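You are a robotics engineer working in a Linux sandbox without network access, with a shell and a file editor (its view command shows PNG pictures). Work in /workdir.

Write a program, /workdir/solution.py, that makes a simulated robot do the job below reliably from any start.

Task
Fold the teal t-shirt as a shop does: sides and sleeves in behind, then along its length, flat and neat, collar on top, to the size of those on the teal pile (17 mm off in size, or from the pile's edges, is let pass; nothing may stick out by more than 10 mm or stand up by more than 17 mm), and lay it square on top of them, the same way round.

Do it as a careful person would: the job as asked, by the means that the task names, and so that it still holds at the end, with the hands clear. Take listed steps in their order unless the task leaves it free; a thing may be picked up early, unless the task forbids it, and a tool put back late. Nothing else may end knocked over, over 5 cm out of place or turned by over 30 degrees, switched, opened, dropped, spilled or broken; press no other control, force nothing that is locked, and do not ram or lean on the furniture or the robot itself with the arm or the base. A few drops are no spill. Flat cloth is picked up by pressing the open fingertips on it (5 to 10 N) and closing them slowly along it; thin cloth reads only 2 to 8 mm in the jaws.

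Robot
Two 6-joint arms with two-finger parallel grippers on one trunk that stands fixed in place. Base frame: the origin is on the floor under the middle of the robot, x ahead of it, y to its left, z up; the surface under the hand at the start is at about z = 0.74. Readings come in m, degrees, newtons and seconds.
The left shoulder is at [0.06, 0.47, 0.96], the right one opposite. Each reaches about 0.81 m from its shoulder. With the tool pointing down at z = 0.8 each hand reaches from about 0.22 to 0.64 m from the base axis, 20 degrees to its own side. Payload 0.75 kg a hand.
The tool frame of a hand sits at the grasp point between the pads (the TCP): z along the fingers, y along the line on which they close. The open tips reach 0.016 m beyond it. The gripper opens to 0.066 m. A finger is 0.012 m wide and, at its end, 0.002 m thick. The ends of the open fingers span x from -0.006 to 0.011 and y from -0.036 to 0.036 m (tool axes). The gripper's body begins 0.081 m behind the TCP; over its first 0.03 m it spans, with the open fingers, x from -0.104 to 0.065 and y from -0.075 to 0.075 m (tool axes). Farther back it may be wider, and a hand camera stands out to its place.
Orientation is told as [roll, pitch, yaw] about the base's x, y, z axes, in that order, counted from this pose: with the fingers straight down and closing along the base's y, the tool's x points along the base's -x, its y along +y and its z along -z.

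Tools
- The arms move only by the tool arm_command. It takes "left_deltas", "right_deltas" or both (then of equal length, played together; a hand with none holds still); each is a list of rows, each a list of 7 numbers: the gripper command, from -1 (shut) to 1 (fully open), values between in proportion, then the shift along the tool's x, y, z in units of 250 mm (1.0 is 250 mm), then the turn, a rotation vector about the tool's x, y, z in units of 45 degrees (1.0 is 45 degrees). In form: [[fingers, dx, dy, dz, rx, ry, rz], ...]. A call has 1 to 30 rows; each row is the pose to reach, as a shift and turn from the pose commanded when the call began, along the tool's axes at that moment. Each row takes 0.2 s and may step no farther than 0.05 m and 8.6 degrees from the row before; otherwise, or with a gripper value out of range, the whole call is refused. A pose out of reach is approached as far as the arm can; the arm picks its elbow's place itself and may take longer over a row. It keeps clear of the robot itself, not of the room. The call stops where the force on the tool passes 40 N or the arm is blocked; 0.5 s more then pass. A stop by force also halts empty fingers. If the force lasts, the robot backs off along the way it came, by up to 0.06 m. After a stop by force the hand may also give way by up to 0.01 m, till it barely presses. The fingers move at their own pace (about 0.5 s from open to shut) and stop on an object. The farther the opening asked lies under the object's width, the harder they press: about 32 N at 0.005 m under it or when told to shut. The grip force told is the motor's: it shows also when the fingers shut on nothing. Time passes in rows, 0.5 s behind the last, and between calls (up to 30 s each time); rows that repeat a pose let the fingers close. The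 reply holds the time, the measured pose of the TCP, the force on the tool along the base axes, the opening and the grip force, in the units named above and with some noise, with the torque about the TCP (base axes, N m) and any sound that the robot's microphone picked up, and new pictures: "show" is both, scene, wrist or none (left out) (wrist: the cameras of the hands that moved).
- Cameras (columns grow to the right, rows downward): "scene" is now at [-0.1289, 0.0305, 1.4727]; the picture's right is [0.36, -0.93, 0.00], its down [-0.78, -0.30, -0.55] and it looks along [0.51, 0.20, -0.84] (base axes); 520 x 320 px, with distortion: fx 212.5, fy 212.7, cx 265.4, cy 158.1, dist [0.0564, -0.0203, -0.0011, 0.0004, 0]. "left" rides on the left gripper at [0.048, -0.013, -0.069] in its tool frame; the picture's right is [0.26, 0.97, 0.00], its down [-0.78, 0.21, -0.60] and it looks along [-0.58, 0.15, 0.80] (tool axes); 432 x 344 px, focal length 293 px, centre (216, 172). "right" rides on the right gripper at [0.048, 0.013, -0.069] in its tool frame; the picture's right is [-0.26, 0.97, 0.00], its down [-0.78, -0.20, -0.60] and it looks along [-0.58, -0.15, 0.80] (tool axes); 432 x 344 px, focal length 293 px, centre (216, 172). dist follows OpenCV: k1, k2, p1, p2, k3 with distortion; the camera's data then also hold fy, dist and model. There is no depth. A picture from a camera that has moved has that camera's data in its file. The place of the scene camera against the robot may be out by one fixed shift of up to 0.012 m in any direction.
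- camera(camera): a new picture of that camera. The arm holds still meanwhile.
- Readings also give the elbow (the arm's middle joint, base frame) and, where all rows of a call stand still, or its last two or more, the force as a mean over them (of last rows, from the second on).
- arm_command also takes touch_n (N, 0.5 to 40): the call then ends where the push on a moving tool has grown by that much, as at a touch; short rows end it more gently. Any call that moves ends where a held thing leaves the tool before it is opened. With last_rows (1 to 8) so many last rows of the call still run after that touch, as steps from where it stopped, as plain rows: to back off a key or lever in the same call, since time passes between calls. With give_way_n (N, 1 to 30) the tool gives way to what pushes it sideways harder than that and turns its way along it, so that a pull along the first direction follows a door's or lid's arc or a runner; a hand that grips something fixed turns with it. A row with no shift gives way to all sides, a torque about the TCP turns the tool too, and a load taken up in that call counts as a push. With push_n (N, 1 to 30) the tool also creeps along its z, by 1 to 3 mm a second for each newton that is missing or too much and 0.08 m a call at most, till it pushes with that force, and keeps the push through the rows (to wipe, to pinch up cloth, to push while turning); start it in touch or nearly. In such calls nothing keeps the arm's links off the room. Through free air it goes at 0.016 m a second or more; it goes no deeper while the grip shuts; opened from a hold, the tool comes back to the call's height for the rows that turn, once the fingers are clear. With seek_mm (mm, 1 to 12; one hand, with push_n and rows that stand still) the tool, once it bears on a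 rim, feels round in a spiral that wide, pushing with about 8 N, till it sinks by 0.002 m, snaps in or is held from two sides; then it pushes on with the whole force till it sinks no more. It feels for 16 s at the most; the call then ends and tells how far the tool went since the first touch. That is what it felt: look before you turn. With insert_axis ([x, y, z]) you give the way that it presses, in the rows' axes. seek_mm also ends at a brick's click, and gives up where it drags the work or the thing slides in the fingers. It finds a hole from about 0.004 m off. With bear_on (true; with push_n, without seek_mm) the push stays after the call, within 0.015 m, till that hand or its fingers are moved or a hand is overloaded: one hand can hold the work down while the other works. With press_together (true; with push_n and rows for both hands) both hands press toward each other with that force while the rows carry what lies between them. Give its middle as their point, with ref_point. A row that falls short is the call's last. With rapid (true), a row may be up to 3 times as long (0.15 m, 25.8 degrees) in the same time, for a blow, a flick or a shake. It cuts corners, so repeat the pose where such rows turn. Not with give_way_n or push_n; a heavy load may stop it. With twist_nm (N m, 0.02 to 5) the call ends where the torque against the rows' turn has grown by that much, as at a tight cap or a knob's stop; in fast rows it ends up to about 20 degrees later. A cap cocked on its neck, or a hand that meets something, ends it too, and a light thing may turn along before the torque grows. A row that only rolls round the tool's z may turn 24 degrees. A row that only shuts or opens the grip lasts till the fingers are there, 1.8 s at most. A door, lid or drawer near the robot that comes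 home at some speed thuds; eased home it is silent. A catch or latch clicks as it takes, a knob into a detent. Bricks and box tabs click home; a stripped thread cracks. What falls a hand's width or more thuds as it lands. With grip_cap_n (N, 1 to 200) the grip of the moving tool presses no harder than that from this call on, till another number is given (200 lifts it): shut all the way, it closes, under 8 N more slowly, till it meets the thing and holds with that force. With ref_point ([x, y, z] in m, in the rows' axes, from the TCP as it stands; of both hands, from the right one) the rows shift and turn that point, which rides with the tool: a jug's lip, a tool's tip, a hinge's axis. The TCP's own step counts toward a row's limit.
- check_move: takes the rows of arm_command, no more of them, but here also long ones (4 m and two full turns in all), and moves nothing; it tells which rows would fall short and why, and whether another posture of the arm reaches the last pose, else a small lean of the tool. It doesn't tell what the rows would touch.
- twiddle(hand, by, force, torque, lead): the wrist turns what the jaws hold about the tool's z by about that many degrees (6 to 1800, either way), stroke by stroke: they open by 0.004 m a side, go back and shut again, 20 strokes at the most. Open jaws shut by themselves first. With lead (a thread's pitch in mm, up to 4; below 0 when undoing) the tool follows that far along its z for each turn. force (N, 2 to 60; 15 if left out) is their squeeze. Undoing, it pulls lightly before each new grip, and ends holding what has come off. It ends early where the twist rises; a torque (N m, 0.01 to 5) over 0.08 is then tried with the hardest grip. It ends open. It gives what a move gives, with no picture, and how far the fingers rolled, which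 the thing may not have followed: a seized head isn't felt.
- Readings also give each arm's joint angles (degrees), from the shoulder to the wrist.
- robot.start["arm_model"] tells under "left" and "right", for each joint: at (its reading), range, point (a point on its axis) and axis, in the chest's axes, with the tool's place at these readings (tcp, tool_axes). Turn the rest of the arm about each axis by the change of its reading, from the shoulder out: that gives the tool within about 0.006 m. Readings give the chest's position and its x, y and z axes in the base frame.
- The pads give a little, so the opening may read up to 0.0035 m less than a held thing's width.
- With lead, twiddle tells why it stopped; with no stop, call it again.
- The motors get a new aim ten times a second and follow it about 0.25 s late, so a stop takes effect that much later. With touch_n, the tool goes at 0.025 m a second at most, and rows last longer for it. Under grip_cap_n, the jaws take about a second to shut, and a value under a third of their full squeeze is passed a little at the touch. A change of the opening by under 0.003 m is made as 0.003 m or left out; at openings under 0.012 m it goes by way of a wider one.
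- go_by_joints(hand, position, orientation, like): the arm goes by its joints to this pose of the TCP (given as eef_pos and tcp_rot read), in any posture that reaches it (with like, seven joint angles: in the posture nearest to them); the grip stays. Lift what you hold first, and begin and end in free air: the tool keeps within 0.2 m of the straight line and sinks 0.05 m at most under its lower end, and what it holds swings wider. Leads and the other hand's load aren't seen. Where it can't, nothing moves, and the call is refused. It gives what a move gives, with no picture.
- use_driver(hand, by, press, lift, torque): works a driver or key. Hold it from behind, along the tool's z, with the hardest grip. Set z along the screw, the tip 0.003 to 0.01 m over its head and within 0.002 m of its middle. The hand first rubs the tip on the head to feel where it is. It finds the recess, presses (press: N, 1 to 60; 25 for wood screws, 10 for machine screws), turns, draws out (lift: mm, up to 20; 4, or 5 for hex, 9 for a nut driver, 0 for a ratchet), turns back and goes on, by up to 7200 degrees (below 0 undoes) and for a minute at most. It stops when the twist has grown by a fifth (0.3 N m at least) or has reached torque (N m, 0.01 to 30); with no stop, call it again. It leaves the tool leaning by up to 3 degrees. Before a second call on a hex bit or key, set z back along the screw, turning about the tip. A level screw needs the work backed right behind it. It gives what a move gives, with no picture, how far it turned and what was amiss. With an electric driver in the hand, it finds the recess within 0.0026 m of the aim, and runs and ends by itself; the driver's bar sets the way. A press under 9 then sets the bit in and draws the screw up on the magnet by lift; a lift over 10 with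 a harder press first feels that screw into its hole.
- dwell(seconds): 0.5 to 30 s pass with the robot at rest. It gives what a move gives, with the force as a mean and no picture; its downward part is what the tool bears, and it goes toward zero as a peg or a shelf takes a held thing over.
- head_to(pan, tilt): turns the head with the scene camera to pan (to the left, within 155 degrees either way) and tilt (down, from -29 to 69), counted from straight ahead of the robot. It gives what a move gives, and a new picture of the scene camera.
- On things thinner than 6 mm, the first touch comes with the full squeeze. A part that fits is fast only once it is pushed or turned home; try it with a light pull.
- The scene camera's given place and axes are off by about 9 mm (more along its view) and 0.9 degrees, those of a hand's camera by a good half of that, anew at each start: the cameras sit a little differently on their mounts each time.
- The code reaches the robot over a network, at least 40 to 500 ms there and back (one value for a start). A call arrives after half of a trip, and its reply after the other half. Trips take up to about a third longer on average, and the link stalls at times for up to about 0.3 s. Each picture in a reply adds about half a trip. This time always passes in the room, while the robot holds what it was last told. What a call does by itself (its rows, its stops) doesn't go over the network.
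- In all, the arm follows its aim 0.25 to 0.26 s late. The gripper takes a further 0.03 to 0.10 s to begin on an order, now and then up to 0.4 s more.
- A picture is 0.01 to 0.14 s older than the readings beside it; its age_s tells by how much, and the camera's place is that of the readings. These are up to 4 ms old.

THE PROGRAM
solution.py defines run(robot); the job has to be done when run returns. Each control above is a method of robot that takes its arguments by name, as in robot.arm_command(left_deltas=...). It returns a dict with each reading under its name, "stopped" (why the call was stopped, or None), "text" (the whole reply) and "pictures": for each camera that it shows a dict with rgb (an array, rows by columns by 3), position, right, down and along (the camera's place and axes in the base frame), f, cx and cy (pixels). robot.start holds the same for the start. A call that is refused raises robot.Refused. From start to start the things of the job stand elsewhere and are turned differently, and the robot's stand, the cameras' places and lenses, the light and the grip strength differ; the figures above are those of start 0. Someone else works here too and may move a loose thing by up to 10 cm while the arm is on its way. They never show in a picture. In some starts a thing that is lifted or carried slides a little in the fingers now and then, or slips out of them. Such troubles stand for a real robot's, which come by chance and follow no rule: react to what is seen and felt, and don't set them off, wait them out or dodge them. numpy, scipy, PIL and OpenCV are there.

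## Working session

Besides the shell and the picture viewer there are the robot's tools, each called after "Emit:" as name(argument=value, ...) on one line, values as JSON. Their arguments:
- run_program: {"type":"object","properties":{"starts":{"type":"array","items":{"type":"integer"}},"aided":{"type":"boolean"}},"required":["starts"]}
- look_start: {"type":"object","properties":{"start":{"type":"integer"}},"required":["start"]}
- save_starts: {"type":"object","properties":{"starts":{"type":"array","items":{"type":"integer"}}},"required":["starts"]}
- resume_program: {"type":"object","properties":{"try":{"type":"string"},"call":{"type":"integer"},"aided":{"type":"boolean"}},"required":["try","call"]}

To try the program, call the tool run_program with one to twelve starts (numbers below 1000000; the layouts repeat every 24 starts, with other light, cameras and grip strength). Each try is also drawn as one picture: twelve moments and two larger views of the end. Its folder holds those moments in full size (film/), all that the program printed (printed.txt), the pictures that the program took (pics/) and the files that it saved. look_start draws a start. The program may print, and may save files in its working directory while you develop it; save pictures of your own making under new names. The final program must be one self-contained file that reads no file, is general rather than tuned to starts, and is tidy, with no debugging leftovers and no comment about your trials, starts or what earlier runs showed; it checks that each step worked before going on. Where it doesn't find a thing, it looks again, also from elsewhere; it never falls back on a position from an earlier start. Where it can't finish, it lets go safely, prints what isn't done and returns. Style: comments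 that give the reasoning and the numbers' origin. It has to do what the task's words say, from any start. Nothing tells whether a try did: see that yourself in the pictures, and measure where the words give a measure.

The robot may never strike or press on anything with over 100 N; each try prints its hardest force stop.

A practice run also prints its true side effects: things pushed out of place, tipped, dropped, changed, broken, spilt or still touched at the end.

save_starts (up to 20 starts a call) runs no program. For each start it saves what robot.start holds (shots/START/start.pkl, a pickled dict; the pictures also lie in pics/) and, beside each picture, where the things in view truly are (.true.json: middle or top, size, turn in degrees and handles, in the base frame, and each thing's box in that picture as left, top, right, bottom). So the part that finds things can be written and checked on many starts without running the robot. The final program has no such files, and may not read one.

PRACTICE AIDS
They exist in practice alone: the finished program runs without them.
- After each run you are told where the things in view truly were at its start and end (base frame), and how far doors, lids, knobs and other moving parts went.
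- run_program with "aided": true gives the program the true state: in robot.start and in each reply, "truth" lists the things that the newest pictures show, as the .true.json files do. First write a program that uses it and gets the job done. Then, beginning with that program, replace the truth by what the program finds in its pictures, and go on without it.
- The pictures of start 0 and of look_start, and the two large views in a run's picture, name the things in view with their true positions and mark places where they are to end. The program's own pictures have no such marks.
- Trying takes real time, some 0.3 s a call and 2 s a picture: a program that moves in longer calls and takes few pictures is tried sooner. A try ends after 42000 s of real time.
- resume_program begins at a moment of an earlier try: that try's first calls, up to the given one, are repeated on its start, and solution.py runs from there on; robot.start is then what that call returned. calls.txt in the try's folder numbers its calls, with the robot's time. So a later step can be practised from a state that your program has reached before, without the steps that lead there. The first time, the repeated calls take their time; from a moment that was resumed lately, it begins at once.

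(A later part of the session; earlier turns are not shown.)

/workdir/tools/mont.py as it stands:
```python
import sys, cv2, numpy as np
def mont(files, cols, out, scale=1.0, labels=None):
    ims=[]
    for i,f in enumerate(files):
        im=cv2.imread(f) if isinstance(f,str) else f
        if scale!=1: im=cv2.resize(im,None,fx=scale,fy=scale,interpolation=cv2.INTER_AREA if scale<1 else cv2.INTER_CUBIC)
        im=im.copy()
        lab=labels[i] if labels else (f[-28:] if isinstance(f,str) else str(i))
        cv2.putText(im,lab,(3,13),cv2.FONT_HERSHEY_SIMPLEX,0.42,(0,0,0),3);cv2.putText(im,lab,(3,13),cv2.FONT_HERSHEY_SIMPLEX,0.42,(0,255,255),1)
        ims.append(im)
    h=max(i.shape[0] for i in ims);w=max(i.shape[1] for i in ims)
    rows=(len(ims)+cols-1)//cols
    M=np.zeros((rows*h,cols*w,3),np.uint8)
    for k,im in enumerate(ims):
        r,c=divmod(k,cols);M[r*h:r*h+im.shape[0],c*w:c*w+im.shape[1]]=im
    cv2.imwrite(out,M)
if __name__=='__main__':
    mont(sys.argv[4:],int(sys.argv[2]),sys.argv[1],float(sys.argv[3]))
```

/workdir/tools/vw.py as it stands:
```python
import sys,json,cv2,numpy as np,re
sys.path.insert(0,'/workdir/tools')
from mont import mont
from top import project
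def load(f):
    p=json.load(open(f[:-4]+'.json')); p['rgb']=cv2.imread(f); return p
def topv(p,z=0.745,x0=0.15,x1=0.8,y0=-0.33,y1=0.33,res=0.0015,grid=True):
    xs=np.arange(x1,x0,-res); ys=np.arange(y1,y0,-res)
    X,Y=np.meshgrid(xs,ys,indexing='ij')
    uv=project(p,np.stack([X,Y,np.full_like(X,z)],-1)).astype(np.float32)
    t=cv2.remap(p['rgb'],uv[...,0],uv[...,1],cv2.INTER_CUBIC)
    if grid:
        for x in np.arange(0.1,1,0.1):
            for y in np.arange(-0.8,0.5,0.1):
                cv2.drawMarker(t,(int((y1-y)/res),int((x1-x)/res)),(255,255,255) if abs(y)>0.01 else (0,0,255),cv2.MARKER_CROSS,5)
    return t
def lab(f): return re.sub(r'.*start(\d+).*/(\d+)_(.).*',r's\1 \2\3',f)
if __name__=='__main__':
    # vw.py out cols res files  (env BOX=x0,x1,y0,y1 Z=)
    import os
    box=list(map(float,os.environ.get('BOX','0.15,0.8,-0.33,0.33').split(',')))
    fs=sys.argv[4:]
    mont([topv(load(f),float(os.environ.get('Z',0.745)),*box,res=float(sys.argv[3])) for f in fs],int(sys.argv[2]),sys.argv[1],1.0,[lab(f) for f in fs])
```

```bash
cd /workdir; for s in 323 327 336 338 340 343 344 345 347 350 351 355; do echo "=== $s"; grep -E "HELD|MISHAP|reach|variant" runs/097_start$s/log.txt | awk '{ if ($1=="HELD") {k=$2$5; if (k!=last) print; last=k} else {print; last=""} }' | cut -c1-260; done
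```

```text
=== 323
variant 2
HELD ('l', 2.7, [254, 378, 428, 60, 237]) ('r', 2.5, [501, 317, 8, 426, 245]) span 427
HELD ('l', 5.0, [400, 264, 10, 374, 183]) span 579
HELD ('l', 5.0, [330, 225, 9, 334, 189]) span 829
HELD ('l', 2.1, [37, 257, 457, 360, 428]) span 577
HELD ('l', 2.1, [38, 260, 458, 363, 434]) span 593
HELD ('l', 2.1, [23, 201, 384, 305, 374]) span 822
HELD ('l', 2.9, [19, 203, 364, 276, 352]) ('r', 3.6, [332, 183, 29, 82, 94]) span 339
HELD ('l', 2.9, [19, 209, 400, 301, 373]) ('r', 3.6, [367, 187, 29, 83, 96]) span 375
HELD ('l', 2.9, [21, 214, 439, 324, 387]) ('r', 3.6, [406, 201, 30, 91, 93]) span 414
HELD ('l', 2.9, [20, 192, 469, 326, 393]) ('r', 3.6, [436, 277, 31, 126, 80]) span 446
HELD ('l', 2.9, [20, 212, 492, 332, 403]) ('r', 3.6, [458, 333, 31, 151, 81]) span 474
HELD ('l', 2.9, [19, 210, 481, 289, 394]) ('r', 3.6, [447, 332, 31, 266, 74]) span 460
HELD ('l', 2.9, [28, 216, 497, 281, 410]) ('r', 3.6, [450, 318, 27, 240, 79]) span 476
HELD ('l', 1.1, [274, 50, 285, 465, 284]) ('r', 2.9, [408, 297, 18, 389, 160]) span 271
HELD ('l', 1.1, [273, 48, 321, 459, 305]) ('r', 2.9, [423, 327, 17, 394, 155]) span 307
HELD ('l', 1.1, [272, 45, 356, 447, 314]) ('r', 2.9, [428, 355, 17, 384, 149]) span 343
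HELD ('l', 1.3, [270, 41, 385, 441, 326]) ('r', 2.9, [438, 373, 17, 378, 145]) span 371
HELD ('l', 1.1, [272, 42, 375, 450, 354]) ('r', 2.9, [434, 366, 17, 385, 141]) span 361
HELD ('l', 1.3, [191, 10, 382, 326, 325]) ('r', 2.7, [415, 371, 19, 172, 110]) span 366
HELD ('l', 1.9, [45, 246, 407, 315, 320]) ('r', 3.2, [289, 369, 311, 114, 80]) span 275
HELD ('l', 1.9, [45, 245, 419, 333, 349]) ('r', 3.2, [319, 386, 312, 116, 81]) span 308
HELD ('l', 1.9, [44, 243, 440, 339, 403]) ('r', 3.2, [373, 410, 314, 124, 82]) span 368
HELD ('l', 1.9, [45, 245, 446, 341, 396]) ('r', 3.2, [367, 411, 316, 125, 82]) span 360
HELD ('l', 2.1, [39, 219, 401, 341, 411]) ('r', 3.2, [381, 410, 232, 138, 64]) span 373
=== 327
variant 1
HELD ('l', 3.6, [261, 378, 427, 52, 234]) ('r', 2.0, [485, 308, 16, 432, 256]) span 427
HELD ('l', 5.0, [61, 79, 346, 328, 369]) span 576
HELD ('l', 5.0, [84, 63, 252, 330, 349]) span 823
HELD ('l', 2.2, [425, 444, 257, 224, 13]) span 573
HELD ('l', 2.2, [428, 450, 260, 226, 13]) span 586
HELD ('l', 2.2, [356, 355, 206, 134, 14]) span 821
HELD ('l', 3.2, [356, 371, 221, 185, 29]) ('r', 3.2, [77, 117, 150, 317, 356]) span 340
HELD ('l', 3.2, [378, 389, 227, 189, 29]) ('r', 3.2, [72, 114, 160, 323, 390]) span 376
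HELD ('l', 3.2, [400, 409, 236, 191, 30]) ('r', 3.2, [70, 111, 179, 333, 430]) span 414
HELD ('l', 3.2, [419, 417, 243, 196, 30]) ('r', 3.2, [103, 108, 207, 342, 461]) span 447
HELD ('l', 3.2, [427, 430, 247, 198, 28]) ('r', 3.2, [100, 107, 226, 349, 477]) span 468
HELD ('l', 3.2, [422, 421, 226, 197, 28]) ('r', 3.2, [104, 107, 299, 344, 464]) span 454
HELD ('l', 3.2, [428, 423, 250, 185, 28]) ('r', 3.2, [75, 87, 325, 331, 468]) span 466
HELD ('l', 2.8, [112, 117, 344, 354, 388]) ('r', 3.8, [110, 104, 274, 327, 421]) span 221
HELD ('l', 2.8, [120, 122, 345, 357, 386]) ('r', 3.6, [117, 114, 300, 327, 426]) span 235
HELD ('l', 2.8, [110, 111, 352, 359, 386]) ('r', 3.4, [104, 101, 319, 338, 426]) span 211
HELD ('l', 2.8, [108, 112, 242, 308, 144]) ('r', 3.6, [112, 107, 178, 273, 178]) span 218
HELD ('l', 2.6, [142, 165, 293, 309, 279]) ('r', 4.0, [191, 245, 192, 126, 219]) span 260
HELD ('l', 2.6, [147, 168, 288, 304, 285]) ('r', 4.0, [191, 246, 210, 137, 231]) span 263
HELD ('l', 2.4, [119, 125, 236, 309, 256]) ('r', 4.0, [188, 211, 162, 144, 197]) span 276
MISHAP open_hem the shirt did not come open
=== 336
variant 2
HELD ('l', 3.1, [252, 415, 426, 49, 236]) ('r', 3.1, [475, 285, 10, 429, 238]) span 422
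HELD ('l', 2.4, [430, 265, 36, 413, 192]) span 570
HELD ('l', 2.4, [431, 264, 34, 413, 191]) span 582
HELD ('l', 2.4, [377, 266, 41, 296, 199]) span 820
HELD ('l', 3.4, [14, 259, 494, 320, 426]) span 573
HELD ('l', 3.4, [15, 262, 493, 324, 432]) span 589
HELD ('l', 3.4, [14, 211, 436, 121, 355]) span 829
HELD ('l', 4.8, [42, 207, 340, 266, 358]) ('r', 2.4, [368, 221, 11, 400, 220]) span 338
HELD ('l', 4.8, [43, 210, 375, 266, 365]) ('r', 2.4, [402, 224, 10, 419, 220]) span 374
HELD ('l', 4.8, [43, 214, 414, 266, 373]) ('r', 2.4, [442, 223, 10, 434, 220]) span 413
HELD ('l', 4.8, [42, 218, 449, 263, 380]) ('r', 2.4, [476, 236, 10, 445, 219]) span 448
HELD ('l', 4.8, [42, 211, 478, 262, 385]) ('r', 2.4, [505, 273, 11, 456, 224]) span 477
HELD ('l', 4.8, [42, 238, 469, 264, 382]) ('r', 2.4, [497, 338, 11, 458, 226]) span 469
HELD ('l', 4.8, [43, 245, 481, 279, 396]) ('r', 2.4, [495, 315, 12, 435, 191]) span 481
HELD ('l', 3.7, [352, 406, 284, 52, 181]) ('r', 3.7, [460, 305, 18, 272, 214]) span 270
HELD ('l', 3.7, [354, 427, 320, 52, 180]) ('r', 3.7, [471, 306, 18, 305, 216]) span 306
HELD ('l', 3.7, [351, 439, 360, 52, 183]) ('r', 3.7, [476, 303, 18, 341, 223]) span 347
HELD ('l', 3.7, [348, 448, 398, 51, 186]) ('r', 3.7, [476, 299, 18, 378, 231]) span 383
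HELD ('l', 3.7, [341, 450, 422, 53, 191]) ('r', 3.7, [468, 294, 18, 415, 238]) span 408
HELD ('l', 3.7, [343, 456, 413, 53, 189]) ('r', 3.7, [473, 296, 18, 399, 237]) span 399
HELD ('l', 3.7, [192, 427, 424, 42, 185]) ('r', 3.7, [378, 268, 21, 427, 236]) span 405
HELD ('l', 3.7, [314, 283, 421, 13, 249]) ('r', 3.1, [279, 25, 310, 277, 324]) span 278
HELD ('l', 3.7, [318, 316, 429, 13, 248]) ('r', 3.1, [280, 24, 309, 310, 339]) span 310
HELD ('l', 3.7, [322, 355, 439, 13, 248]) ('r', 3.1, [280, 25, 307, 350, 359]) span 351
HELD ('l', 3.7, [325, 393, 447, 13, 247]) ('r', 3.1, [281, 25, 303, 388, 373]) span 389
HELD ('l', 3.7, [319, 432, 455, 13, 244]) ('r', 3.1, [282, 23, 299, 427, 389]) span 429
HELD ('l', 3.7, [322, 435, 451, 13, 245]) ('r', 3.1, [283, 24, 300, 429, 388]) span 431
HELD ('l', 3.7, [299, 449, 432, 13, 195]) ('r', 3.1, [259, 29, 262, 432, 371]) span 439
MISHAP open_hem the shirt did not come open
=== 338
variant 1
HELD ('l', 2.3, [264, 349, 419, 59, 250]) ('r', 2.0, [453, 276, 14, 422, 250]) span 426
HELD ('l', 8.2, [367, 228, 59, 323, 125]) span 574
HELD ('l', 8.2, [368, 231, 59, 320, 129]) span 585
HELD ('l', 8.2, [339, 166, 58, 314, 141]) span 823
HELD ('l', 3.5, [15, 263, 482, 331, 422]) span 570
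HELD ('l', 3.5, [15, 268, 484, 330, 423]) span 583
HELD ('l', 3.5, [12, 133, 350, 271, 379]) span 825
[34] job.attempt.untangle.take.pinch both t=106.5 real=1301  ["left hand out of reach, approached as far as the arm can: row 1 (row 1: the arm would meet the robot's body; short by 0.023 m and 0.0 degrees)"]
MISHAP pinch a corner cannot be reached
TROUBLE a corner cannot be reached
=== 340
variant 1
MISHAP pinch a corner is not where it was seen
MISHAP pinch a corner is not where it was seen
MISHAP pinch a corner is not where it was seen
=== 343
variant 0
HELD ('l', 2.8, [261, 422, 430, 71, 249]) ('r', 3.8, [479, 288, 10, 422, 240]) span 426
HELD ('l', 1.8, [468, 308, 40, 464, 261]) span 580
HELD ('l', 1.8, [469, 309, 42, 465, 264]) span 599
HELD ('l', 1.8, [427, 225, 29, 435, 258]) span 822
HELD ('l', 2.8, [14, 284, 490, 343, 428]) span 577
HELD ('l', 2.8, [14, 290, 499, 342, 441]) span 593
HELD ('l', 2.8, [8, 241, 418, 220, 353]) span 831
[35] job.attempt.untangle.take.pinch both t=114.2 real=1409  ["left hand out of reach, approached as far as the arm can: row 1 (row 1: the arm would meet the robot's body; short by 0.005 m and 0.0 degrees)"]
MISHAP pinch a corner cannot be reached
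TROUBLE a corner cannot be reached
=== 344
variant 0
HELD ('l', 2.9, [265, 426, 430, 67, 251]) ('r', 3.2, [465, 278, 7, 425, 239]) span 428
HELD ('l', 2.5, [89, 170, 396, 338, 377]) span 570
HELD ('l', 2.5, [84, 147, 335, 303, 338]) span 820
HELD ('l', 4.2, [452, 408, 192, 299, 36]) span 576
HELD ('l', 4.2, [457, 411, 192, 299, 36]) span 589
HELD ('l', 4.0, [341, 301, 120, 206, 17]) span 828
[40] job.attempt.untangle.take.pinch both t=112.9 real=1372  ["left hand out of reach, approached as far as the arm can: row 1 (row 1: the arm would meet the robot's body; short by 0.003 m and 0.0 degrees)"]
MISHAP pinch a corner cannot be reached
TROUBLE a corner cannot be reached
=== 345
variant 0
HELD ('l', 2.6, [260, 421, 417, 47, 237]) ('r', 3.1, [477, 289, 6, 404, 245]) span 420
HELD ('l', 5.2, [37, 188, 386, 290, 352]) span 576
HELD ('l', 5.2, [36, 185, 386, 291, 350]) span 582
HELD ('l', 5.2, [30, 166, 331, 229, 244]) span 824
HELD ('l', 3.4, [472, 355, 79, 383, 146]) span 572
HELD ('l', 3.4, [384, 289, 53, 315, 91]) span 825
HELD ('l', 5.7, [330, 306, 48, 297, 112]) ('r', 2.1, [12, 196, 330, 63, 247]) span 336
HELD ('l', 5.7, [365, 309, 46, 323, 114]) ('r', 2.1, [12, 195, 366, 65, 271]) span 371
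HELD ('l', 5.7, [395, 307, 43, 333, 115]) ('r', 2.1, [15, 228, 404, 113, 297]) span 409
HELD ('l', 5.7, [428, 309, 42, 330, 116]) ('r', 2.1, [14, 239, 435, 152, 327]) span 441
HELD ('l', 5.7, [438, 310, 38, 322, 116]) ('r', 2.1, [13, 254, 449, 192, 336]) span 451
HELD ('l', 5.7, [454, 314, 54, 328, 113]) ('r', 2.1, [12, 249, 472, 188, 354]) span 466
HELD ('l', 2.9, [456, 284, 52, 401, 177]) ('r', 3.1, [306, 14, 251, 463, 378]) span 274
HELD ('l', 2.9, [468, 315, 52, 405, 179]) ('r', 3.1, [303, 14, 278, 475, 400]) span 305
HELD ('l', 2.9, [473, 338, 51, 405, 178]) ('r', 3.1, [297, 14, 298, 472, 414]) span 328
HELD ('l', 2.9, [471, 330, 51, 401, 180]) ('r', 3.1, [300, 14, 290, 472, 411]) span 319
HELD ('l', 2.9, [456, 336, 49, 159, 148]) ('r', 3.1, [253, 14, 304, 258, 406]) span 327
HELD ('l', 2.6, [291, 376, 205, 283, 22]) ('r', 2.1, [30, 263, 357, 358, 279]) span 279
HELD ('l', 2.6, [318, 385, 207, 283, 22]) ('r', 2.1, [30, 264, 387, 365, 308]) span 309
HELD ('l', 2.6, [355, 396, 207, 283, 22]) ('r', 2.1, [31, 264, 420, 368, 347]) span 349
HELD ('l', 2.6, [394, 406, 207, 285, 23]) ('r', 2.1, [29, 264, 445, 369, 384]) span 389
HELD ('l', 2.6, [432, 411, 206, 284, 24]) ('r', 2.1, [29, 264, 461, 364, 423]) span 429
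HELD ('l', 2.6, [431, 412, 206, 286, 23]) ('r', 2.1, [23, 264, 460, 365, 426]) span 433
HELD ('l', 2.6, [450, 377, 162, 291, 39]) ('r', 2.1, [14, 235, 450, 349, 439]) span 445
MISHAP open_hem the shirt did not come open
=== 347
variant 0
HELD ('l', 2.8, [264, 386, 423, 59, 239]) ('r', 2.1, [495, 283, 11, 433, 256]) span 425
HELD ('l', 3.8, [349, 150, 130, 420, 206]) span 577
HELD ('l', 3.8, [297, 121, 25, 353, 226]) span 824
HELD ('l', 4.2, [351, 506, 475, 17, 263]) span 579
HELD ('l', 4.2, [351, 504, 478, 17, 266]) span 594
HELD ('l', 4.2, [171, 435, 386, 14, 166]) span 827
HELD ('l', 3.8, [300, 337, 426, 32, 211]) ('r', 2.8, [289, 14, 330, 365, 354]) span 338
HELD ('l', 3.8, [300, 374, 429, 31, 211]) ('r', 2.8, [293, 14, 328, 402, 376]) span 376
HELD ('l', 3.8, [302, 414, 433, 32, 212]) ('r', 2.8, [296, 14, 322, 442, 396]) span 416
HELD ('l', 3.8, [292, 453, 436, 31, 212]) ('r', 2.8, [297, 14, 315, 479, 412]) span 455
HELD ('l', 3.8, [296, 484, 442, 31, 213]) ('r', 2.8, [295, 14, 309, 511, 421]) span 486
HELD ('l', 3.8, [297, 480, 443, 31, 214]) ('r', 2.8, [299, 14, 309, 509, 421]) span 484
HELD ('l', 3.8, [309, 494, 448, 33, 216]) ('r', 2.8, [287, 15, 283, 512, 410]) span 498
HELD ('l', 3.5, [368, 460, 286, 20, 161]) ('r', 3.2, [450, 349, 31, 256, 173]) span 269
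HELD ('l', 3.5, [368, 482, 320, 20, 165]) ('r', 3.2, [459, 352, 30, 290, 185]) span 304
HELD ('l', 3.5, [365, 496, 361, 22, 173]) ('r', 3.2, [467, 351, 30, 327, 197]) span 346
HELD ('l', 3.5, [363, 501, 391, 21, 183]) ('r', 3.2, [472, 346, 30, 358, 205]) span 376
HELD ('l', 3.8, [359, 503, 413, 22, 191]) ('r', 3.2, [475, 341, 31, 381, 216]) span 398
HELD ('l', 3.5, [363, 502, 398, 22, 184]) ('r', 3.2, [477, 344, 33, 364, 209]) span 383
HELD ('l', 3.8, [184, 456, 415, 17, 191]) ('r', 3.2, [361, 244, 29, 378, 214]) span 394
HELD ('l', 2.4, [73, 316, 280, 263, 303]) ('r', 3.5, [329, 328, 15, 387, 247]) span 276
HELD ('l', 2.4, [72, 314, 392, 256, 334]) ('r', 3.5, [436, 334, 14, 445, 250]) span 388
HELD ('l', 2.4, [72, 315, 430, 251, 343]) ('r', 3.5, [466, 330, 14, 458, 251]) span 426
HELD ('l', 2.4, [73, 314, 429, 254, 344]) ('r', 3.5, [458, 331, 14, 453, 251]) span 426
HELD ('l', 2.4, [76, 297, 439, 210, 328]) ('r', 3.2, [493, 323, 16, 455, 227]) span 439
MISHAP open_hem the shirt did not come open
=== 350
variant 1
HELD ('l', 3.1, [266, 419, 428, 38, 267]) ('r', 1.8, [496, 329, 11, 425, 252]) span 435
HELD ('l', 3.9, [260, 54, 215, 400, 303]) span 583
HELD ('l', 3.9, [262, 53, 217, 400, 305]) span 597
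HELD ('l', 3.9, [236, 80, 159, 389, 319]) span 829
HELD ('l', 2.9, [298, 457, 438, 21, 228]) span 577
HELD ('l', 2.9, [271, 422, 365, 20, 181]) span 830
[45] job.attempt.untangle.take.pinch left t=113.4 real=1212  ["left hand out of reach, approached as far as the arm can: row 1 (row 1: the arm can't take that pose from this posture; short by 0.006 m and 0.0 degrees)"]
[47] job.attempt.untangle.spread.carry both t=122.7 real=1347  ["left hand out of reach, approached as far as the arm can: row 1 (row 1: the arm can't take that pose from this posture; short by 0.043 m and 0.0 degrees)"]
MISHAP carry a move was cut short
[48] job.attempt.put_down both t=123.6 real=1360  ["left hand out of reach, approached as far as the arm can: row 1 (row 1: the arm can't take that pose from this posture; short by 0.018 m and 0.0 degrees)"]
[49] job.attempt.put_down.let_go.stand_back both t=125.4 real=1383  ["left hand out of reach, approached as far as the arm can: row 4 (row 4: the arm can't take that pose from this posture; short by 0.034 m and 0.0 degrees)"]
[50] job.attempt.put_down.let_go.stand_back.free left t=127.0 real=1395  ["left hand out of reach, approached as far as the arm can: row 1 (row 1: the arm can't take that pose from this posture; short by 0.035 m and 0.0 degrees)"]
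=== 351
variant 2
HELD ('l', 2.9, [260, 381, 429, 58, 235]) ('r', 1.8, [489, 315, 13, 401, 257]) span 423
HELD ('l', 7.6, [7, 89, 64, 228, 137]) span 577
HELD ('l', 7.6, [8, 88, 65, 231, 138]) span 586
HELD ('l', 7.6, [8, 45, 52, 249, 151]) span 820
HELD ('l', 4.3, [351, 482, 411, 30, 183]) span 575
HELD ('l', 4.3, [358, 483, 413, 29, 182]) span 584
HELD ('l', 4.3, [291, 355, 335, 30, 115]) span 824
[36] job.attempt.untangle.take.pinch both t=109.2 real=1366  ["left hand out of reach, approached as far as the arm can: row 1 (row 1: the arm would meet the robot's body; short by 0.026 m and 0.0 degrees)"]
MISHAP pinch a corner cannot be reached
TROUBLE a corner cannot be reached
=== 355
variant 2
HELD ('l', 3.1, [252, 409, 429, 56, 235]) ('r', 2.5, [492, 305, 5, 403, 253]) span 428
HELD ('l', 3.9, [142, 228, 309, 216, 232]) span 582
HELD ('l', 3.8, [141, 226, 308, 217, 232]) span 587
HELD ('l', 3.8, [136, 156, 275, 194, 211]) span 825
HELD ('l', 3.4, [485, 356, 54, 407, 158]) span 570
HELD ('l', 3.4, [485, 360, 54, 411, 162]) span 584
HELD ('l', 3.4, [370, 297, 17, 326, 103]) span 828
HELD ('l', 4.2, [365, 289, 37, 365, 133]) ('r', 2.9, [35, 84, 317, 351, 359]) span 336
HELD ('l', 4.2, [399, 311, 36, 365, 133]) ('r', 2.9, [34, 100, 351, 347, 385]) span 371
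HELD ('l', 4.3, [432, 310, 35, 368, 134]) ('r', 2.9, [32, 238, 393, 344, 409]) span 409
HELD ('l', 4.3, [460, 311, 37, 369, 134]) ('r', 2.9, [32, 236, 424, 338, 426]) span 441
HELD ('l', 4.2, [482, 312, 39, 368, 133]) ('r', 2.9, [30, 245, 451, 329, 437]) span 469
HELD ('l', 4.2, [472, 314, 39, 368, 135]) ('r', 2.8, [31, 245, 438, 336, 435]) span 456
HELD ('l', 4.2, [488, 302, 39, 361, 114]) ('r', 2.9, [25, 216, 439, 302, 426]) span 467
HELD ('l', 2.9, [460, 365, 46, 268, 50]) ('r', 2.2, [348, 446, 300, 16, 223]) span 269
HELD ('l', 2.9, [469, 364, 46, 302, 58]) ('r', 2.2, [341, 459, 336, 16, 248]) span 304
HELD ('l', 2.9, [469, 363, 45, 329, 64]) ('r', 2.2, [332, 467, 363, 16, 269]) span 331
HELD ('l', 2.9, [469, 365, 46, 321, 63]) ('r', 2.2, [335, 467, 355, 15, 261]) span 322
HELD ('l', 2.9, [398, 138, 40, 336, 66]) ('r', 2.2, [201, 312, 373, 15, 268]) span 333
HELD ('l', 3.4, [438, 330, 24, 293, 222]) ('r', 4.6, [296, 417, 293, 22, 210]) span 274
HELD ('l', 3.4, [453, 331, 25, 324, 225]) ('r', 4.6, [296, 427, 324, 21, 212]) span 306
HELD ('l', 3.4, [484, 330, 24, 404, 236]) ('r', 4.6, [296, 450, 404, 22, 223]) span 386
HELD ('l', 3.4, [496, 324, 24, 444, 240]) ('r', 4.6, [295, 456, 444, 22, 231]) span 426
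HELD ('l', 3.4, [496, 325, 24, 444, 240]) ('r', 4.6, [297, 458, 443, 22, 233]) span 426
HELD ('l', 3.4, [510, 316, 24, 455, 219]) ('r', 4.5, [288, 445, 455, 26, 225]) span 439
```

```bash
cd /workdir; BOX=0.18,0.8,-0.4,0.4 python3 tools/pics.py /tmp/a.png 7 0.62 097 'top:let_go'
```

```text
(no output)
```

View /tmp/a.png

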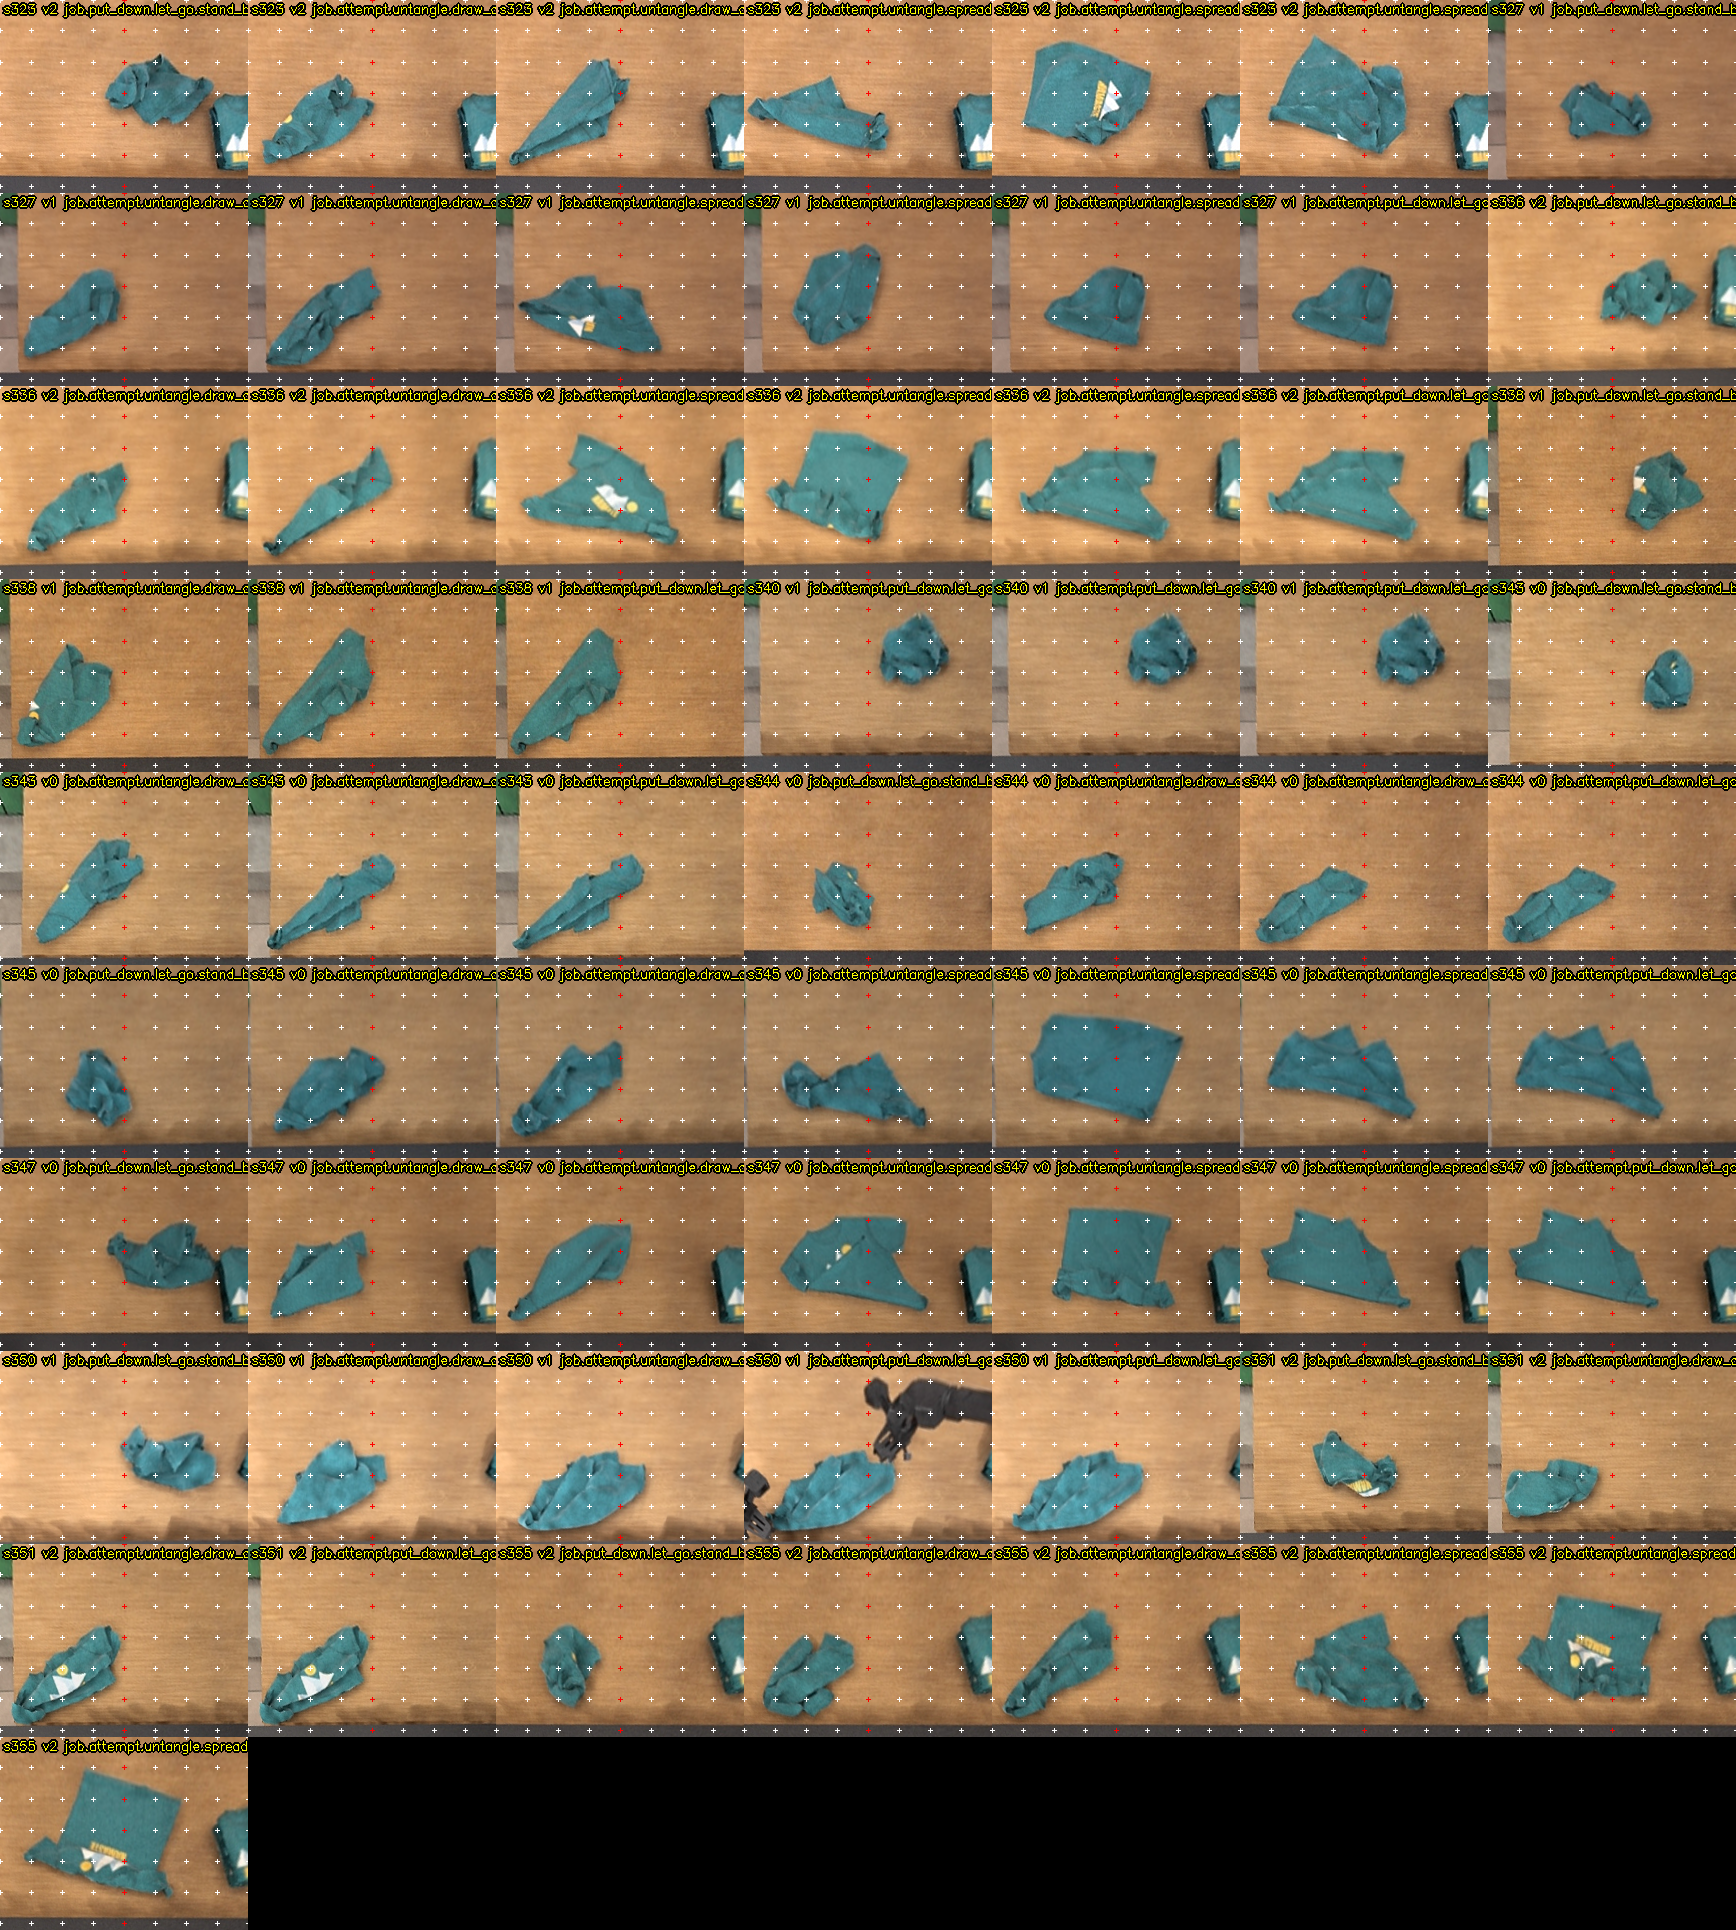

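```bash
cd /workdir; grep -v "shirt \[" runs/097_start340/log.txt | sed -n '/pinch_sleeves/,$p' | head -24 | cut -c1-220; echo; grep -v "shirt \[" runs/097_start350/log.txt | sed -n '/^\[40\]/,/^\[48\]/p' | cut -c1-250;  python3 tools/pics.py /tmp/a.png 3 1.2 097 'l:pinch_sleeves:0,r:pinch_sleeves:0,top:calibrate:-1' 340,344
```

```text
[9] job.attempt.pinch_sleeves.pinch both t=21.6 real=20  
     left tip [0.474, -0.0605, 0.8078] [0.1, -29.7, -43.7] err [1, 2, 1] F [-2.7, 2.8, 0.1] gap 0.0661  
     right tip [0.5304, -0.2411, 0.8091] [-0.1, -14.0, 25.1] err [1, -3, 2] F [-1.3, -0.7, 0.4] gap 0.0658  
  > corner_close_up left [0.4633, -0.052] -> None
MISHAP pinch a corner is not where it was seen
[10] job.attempt.put_down.let_go.stand_back both t=25.9 real=23  
     left tip [0.2974, 0.4516, 1.1121] [-1.7, -24.8, -19.0] err [-3, 2, -8] F [0.0, -0.1, -1.2] gap 0.0661  
     right tip [0.2989, -0.4492, 1.1169] [0.3, -24.9, 19.9] err [-1, 1, -3] F [0.1, 0.2, 0.0] gap 0.0658  
  > folded -> F(0.554,-0.539,12.5)
[11] job.attempt.pinch_sleeves.pinch both t=29.5 real=26  
     left tip [0.4719, -0.0595, 0.8091] [0.2, -29.3, -43.6] err [-1, 3, 2] F [-2.4, 4.0, -0.8] gap 0.0661  
     right tip [0.53, -0.2399, 0.8095] [-0.3, -14.0, 25.0] err [1, -2, 2] F [-1.5, -0.3, 0.1] gap 0.0658  
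  > corner_close_up left [0.4633, -0.052] -> None
MISHAP pinch a corner is not where it was seen
[12] job.attempt.put_down.let_go.stand_back both t=33.9 real=30  
     left tip [0.2977, 0.4524, 1.1131] [-1.4, -25.0, -19.3] err [-2, 2, -7] F [0.1, 0.0, -0.9] gap 0.0661  
     right tip [0.2991, -0.4503, 1.1173] [0.2, -25.2, 20.2] err [-1, 0, -3] F [1.4, 0.2, 0.0] gap 0.0658  
  > folded -> F(0.553,-0.539,12.4)
[13] job.attempt.pinch_sleeves.pinch both t=37.5 real=32  
     left tip [0.4754, -0.0585, 0.809] [-0.1, -29.5, -47.9] err [0, 2, 2] F [-2.8, 3.7, -0.1] gap 0.0661  
     right tip [0.5297, -0.2411, 0.8083] [-0.2, -13.6, 25.2] err [0, -3, 1] F [-2.4, -2.0, 0.5] gap 0.0658  
  > corner_close_up left [0.466, -0.0506] -> None
MISHAP pinch a corner is not where it was seen
[14] job.attempt.put_down.let_go.stand_back both t=41.9 real=36  

[40] job.attempt.untangle.take.pinch both t=104.0 real=1080  
     left tip [0.2739, 0.3251, 0.7506] [-0.3, -14.3, -33.3] err [0, -2, -1] F [0.3, -1.3, 0.6] gap 0.0458  
     right tip [0.4491, -0.0766, 0.7526] [-0.1, -14.3, 43.2] err [10, -5, -1] F [0.9, 0.2, 0.8] gap 0.0455  
[41] job.attempt.untangle.take.pinch.close_on! both t=107.8 real=1137  
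     left tip [0.2709, 0.3269, 0.7391] [0.1, -13.6, -33.6] err [-2, -1, -13] F [-4.0, 3.0, 8.9] gap 0.0  
     right tip [0.4483, -0.0709, 0.7448] [0.1, -15.0, 43.7] err [9, 1, -8] F [-2.7, -2.7, 7.1] gap 0.0034  
[42] job.attempt.untangle.take.pinch left t=109.3 real=1156  
     left tip [0.2772, 0.3281, 0.7754] [0.0, -13.9, -32.3] err [6, 1, -4] F [0.7, -0.9, -0.8] gap 0.013  
[43] job.attempt.untangle.take.pinch left t=110.7 real=1175  
     left tip [0.2806, 0.3161, 0.8095] [-2.5, -18.2, -32.3] err [4, -2, 3] F [0.7, -1.0, 0.9] gap 0.0655  
  > corner_close_up left [0.2686, 0.3357] -> [0.2692 0.3286]
[44] job.attempt.untangle.take.pinch left t=112.2 real=1195  
     left tip [0.2785, 0.3132, 0.7647] [-2.2, -17.9, -32.3] err [7, -2, 3] F [0.3, 0.8, -0.1] gap 0.0455  
[45] job.attempt.untangle.take.pinch left t=113.4 real=1212  ["left hand out of reach, approached as far as the arm can: row 1 (row 1: the arm can't take that pose from this posture; short by 0.006 m and 0.0 degrees)"]
     left tip [0.2749, 0.3121, 0.7571] [-2.2, -17.3, -32.0] err [6, -3, 9] F [-0.5, 0.6, 0.2] gap 0.0455  
[46] job.attempt.untangle.take.pinch.close_on! left t=121.5 real=1330  
     left tip [0.2739, 0.3118, 0.7462] [-1.9, -16.1, -31.8] err [5, -3, -2] F [-1.2, 0.6, 3.8] gap 0.0031  
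[47] job.attempt.untangle.spread.carry both t=122.7 real=1347  ["left hand out of reach, approached as far as the arm can: row 1 (row 1: the arm can't take that pose from this posture; short by 0.043 m and 0.0 degrees)"]
     left tip [0.2741, 0.3117, 0.7463] [-1.9, -16.1, -31.8] err [-184, 142, -414] F [0.2, -0.4, 1.6] gap 0.0031  
     right tip [0.444, -0.0757, 0.7695] [0.1, -13.3, 43.8] err [-14, 94, -390] F [2.2, 2.0, 0.1] gap 0.0034  
MISHAP carry a move was cut short
[48] job.attempt.put_down both t=123.6 real=1360  ["left hand out of reach, approached as far as the arm can: row 1 (row 1: the arm can't take that pose from this posture; short by 0.018 m and 0.0 degrees)"]
```

View /tmp/a.png

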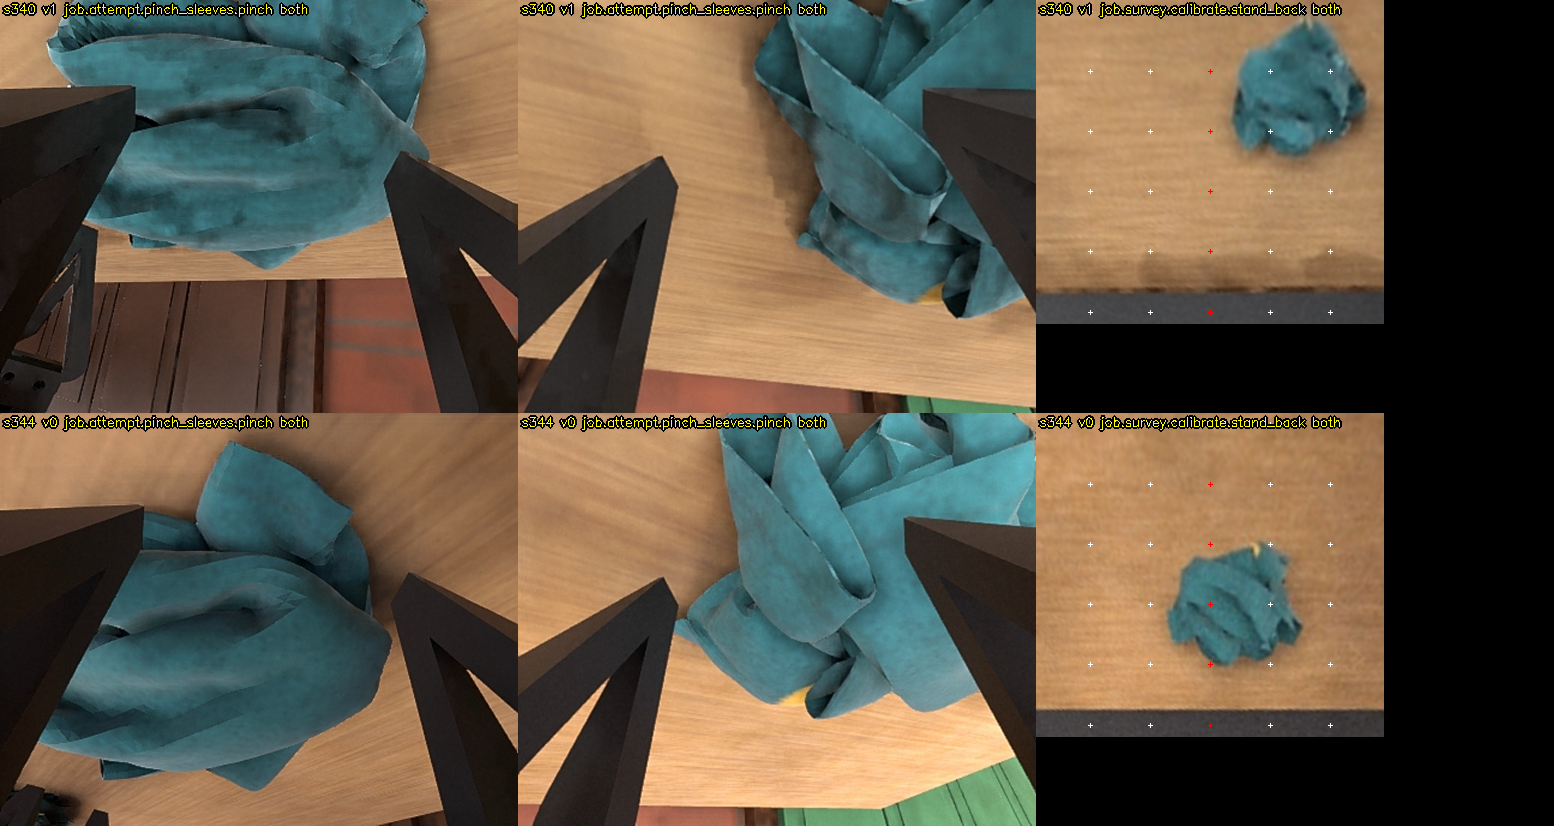

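```bash
cd /workdir; cat tools/d4.py tools/core.py; cat > /tmp/j.py <<'E'
import pickle
L=pickle.load(open('/workdir/runs/097_start350/log.pkl','rb'))
for i in range(36,52): print(i,L[i][0][-40:],L[i][1]['left_joint angles'],L[i][1]['left_elbow'])
E
python3 /tmp/j.py; python3 - <<'E'
import pickle
L=pickle.load(open('/workdir/runs/097_start350/log.pkl','rb'))
print([j['range'] for j in L[0][1]['arm_model']['left']['joints']] if 'joints' in L[0][1]['arm_model']['left'] else L[0][1]['arm_model']['left'])
E
```

```text
import sys,glob,pickle,re
sys.path.insert(0,'/workdir/tools')
from core import *
ims=[];labs=[]
for run in sys.argv[1:]:
  for d in sorted(glob.glob(f'runs/{run}_start*')):
    L=load_log(d+'/log.pkl'); corr,pile=pickle.load(open(d+'/state.pkl','rb')); pile=Frame(*pile)
    P=np.array([over(corner, z) for corner in pile_corners(pile, 0.02) for z in (0, PILE_HEIGHT)])
    for t,r,c in L:
        if 'spread.let_go' not in t or 'scene' not in r['pictures']: continue
        v=View(r['pictures']['scene'],corr['scene'])
        o=v.patches(TABLE_GRID,0.005,P)[0]
        g=grid_round((0.52,0.1),(0.33,0.42),0.003)
        im=np.ascontiguousarray(v.colours(g,0.0)[...,::-1]).astype(np.uint8)
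        a,b=farthest(o,direction(-52)),farthest(o,direction(28))
        ims.append(np.ascontiguousarray(im[::-1,::-1])); labs.append(f"{d[-3:]} L{int(d[-3:])%24} A{cv2.contourArea(o.astype(np.float32)):.3f} H{area(o):.3f} {np.linalg.norm(a-b):.3f} {heading(b-a):.0f}")
mont(ims,6,'/tmp/a.png',1,labs)
import glob,pickle,numpy as np,cv2,sys
sys.path.insert(0,'/workdir/tools')
from mont import mont
for f in sorted(glob.glob('/workdir/src/[a-y]_*.py')): exec(compile(open(f).read(),f,'exec'))
def load_log(path):
    L = pickle.load(open(path, 'rb'))
    for _, r, _ in L:
        for p in (r.get('pictures') or {}).values():
            if np.ndim(p['rgb']) < 3: p['rgb'] = cv2.imdecode(p['rgb'], cv2.IMREAD_COLOR)
    return L
def logs(run,starts=None):
    for d in sorted(glob.glob(f'/workdir/runs/{run}_start*'),key=lambda d:int(d.split('start')[-1])):
        s=int(d.split('start')[-1])
        if starts and s not in starts: continue
        try: yield s,load_log(d+'/log.pkl')
        except FileNotFoundError: pass
def things(r):
    t = r.get('truth'); return (t['things'] if isinstance(t, dict) else t) or []
def true_shirt(r):
    t = [x for x in things(r) if x['name'] == 'teal t-shirt']; return t[0] if t else None
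def true_pile(L):
    for _,r,_ in L:
        for x in things(r):
            if x['name'].startswith('folded') and x['centre'][2]>0.785: return x
def pose_of(r,h):
    R=tool_axes(r[h+'_tcp_rot']); return Pose(np.array(r[h+'_eef_pos'])+TIP*R[:,2],R)
np.set_printoptions(precision=4,suppress=True,linewidth=200)
36 job.attempt.untangle.draw_out.carry left [37.9, 9.7, 0.0, 143.9, 0.4, 15.8, -7.8] [0.146, 0.4029, 1.246]
37 untangle.draw_out.let_go.stand_back both [-4.8, -37.2, 0.0, 113.8, 10.6, 81.6, -24.0] [-0.0731, 0.4589, 1.235]
38 job.attempt.untangle.take.pinch both [35.2, -2.3, 0.0, 147.7, -1.8, 20.3, 3.6] [0.099, 0.443, 1.2619]
39 job.attempt.untangle.take.pinch both [35.2, 6.7, 0.0, 151.3, -0.8, 7.7, 2.3] [0.137, 0.4162, 1.251]
40 job.attempt.untangle.take.pinch both [34.1, 10.2, 0.0, 151.6, 1.6, 3.9, -0.9] [0.1529, 0.4069, 1.2451]
41 tempt.untangle.take.pinch.close_on! both [34.4, 13.1, 0.0, 151.8, -9.6, 1.6, 10.4] [0.1639, 0.3992, 1.239]
42 job.attempt.untangle.take.pinch left [33.3, 3.6, 0.0, 150.9, -1.2, 11.6, 2.1] [0.126, 0.4268, 1.2561]
43 job.attempt.untangle.take.pinch left [33.1, -4.6, 0.0, 150.9, 8.4, 15.7, -7.4] [0.089, 0.4509, 1.2642]
44 job.attempt.untangle.take.pinch left [34.4, 7.1, 0.0, 152.2, 28.8, 3.1, -26.8] [0.139, 0.4161, 1.2502]
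45 job.attempt.untangle.take.pinch left [35.3, 9.0, 0.0, 152.2, 39.5, 1.8, -36.3] [0.1461, 0.4088, 1.247]
46 tempt.untangle.take.pinch.close_on! left [35.8, 12.0, 0.0, 151.5, 61.0, 0.9, -57.1] [0.1581, 0.3999, 1.2411]
47 job.attempt.untangle.spread.carry both [35.8, 12.0, 0.0, 151.5, 61.7, 0.9, -57.9] [0.1581, 0.3999, 1.2411]
48 job.attempt.put_down both [35.8, 11.6, 0.0, 151.5, 62.7, 0.9, -59.0] [0.156, 0.4011, 1.242]
49 .attempt.put_down.let_go.stand_back both [35.6, 10.6, 0.0, 151.9, 63.8, 1.2, -60.6] [0.1531, 0.4041, 1.244]
50 mpt.put_down.let_go.stand_back.free left [35.3, 10.2, 0.0, 152.1, 64.6, 1.4, -61.5] [0.151, 0.405, 1.245]
51 down.let_go.stand_back.free go_by_joints [-3.8, -36.6, 0.0, 112.7, 10.2, 82.7, -23.6] [-0.071, 0.4609, 1.2359]
{'at': [51.32, 14.24, 0.0, 83.7, 0.09, 83.31, 50.93], 'range': [[-175.0, 175.0], [-104.0, 70.0], [0.0, 0.0], [2.0, 178.0], [-175.0, 175.0], [-105.0, 126.0], [-175.0, 175.0]], 'point': [[0.06, 0.47, -0.048], [0.06, 0.47, 0.0], [0.06, 0.47, 0.0], [0.1422, 0.3673, 0.2761], [0.266, 0.2127, 0.2485], [0.3279, 0.1354, 0.2347], [0.3263, 0.1371, 0.1299]], 'axis': [[0.0, 0.0, -1.0], [0.7807, 0.625, 0.0], [0.0, 0.0, 0.0], [0.7807, 0.625, 0.0], [-0.619, 0.7732, 0.1382], [0.7805, 0.6251, -0.0015], [0.0148, -0.0161, 0.9998]], 'slides': [False, False, False, False, False, False, False], 'tcp': [0.325, 0.1386, 0.035], 'tool_axes': [[-0.9999, 0.0057, 0.0141], [0.0059, 0.9999, 0.016], [-0.0141, 0.0161, -0.9998]]}
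```

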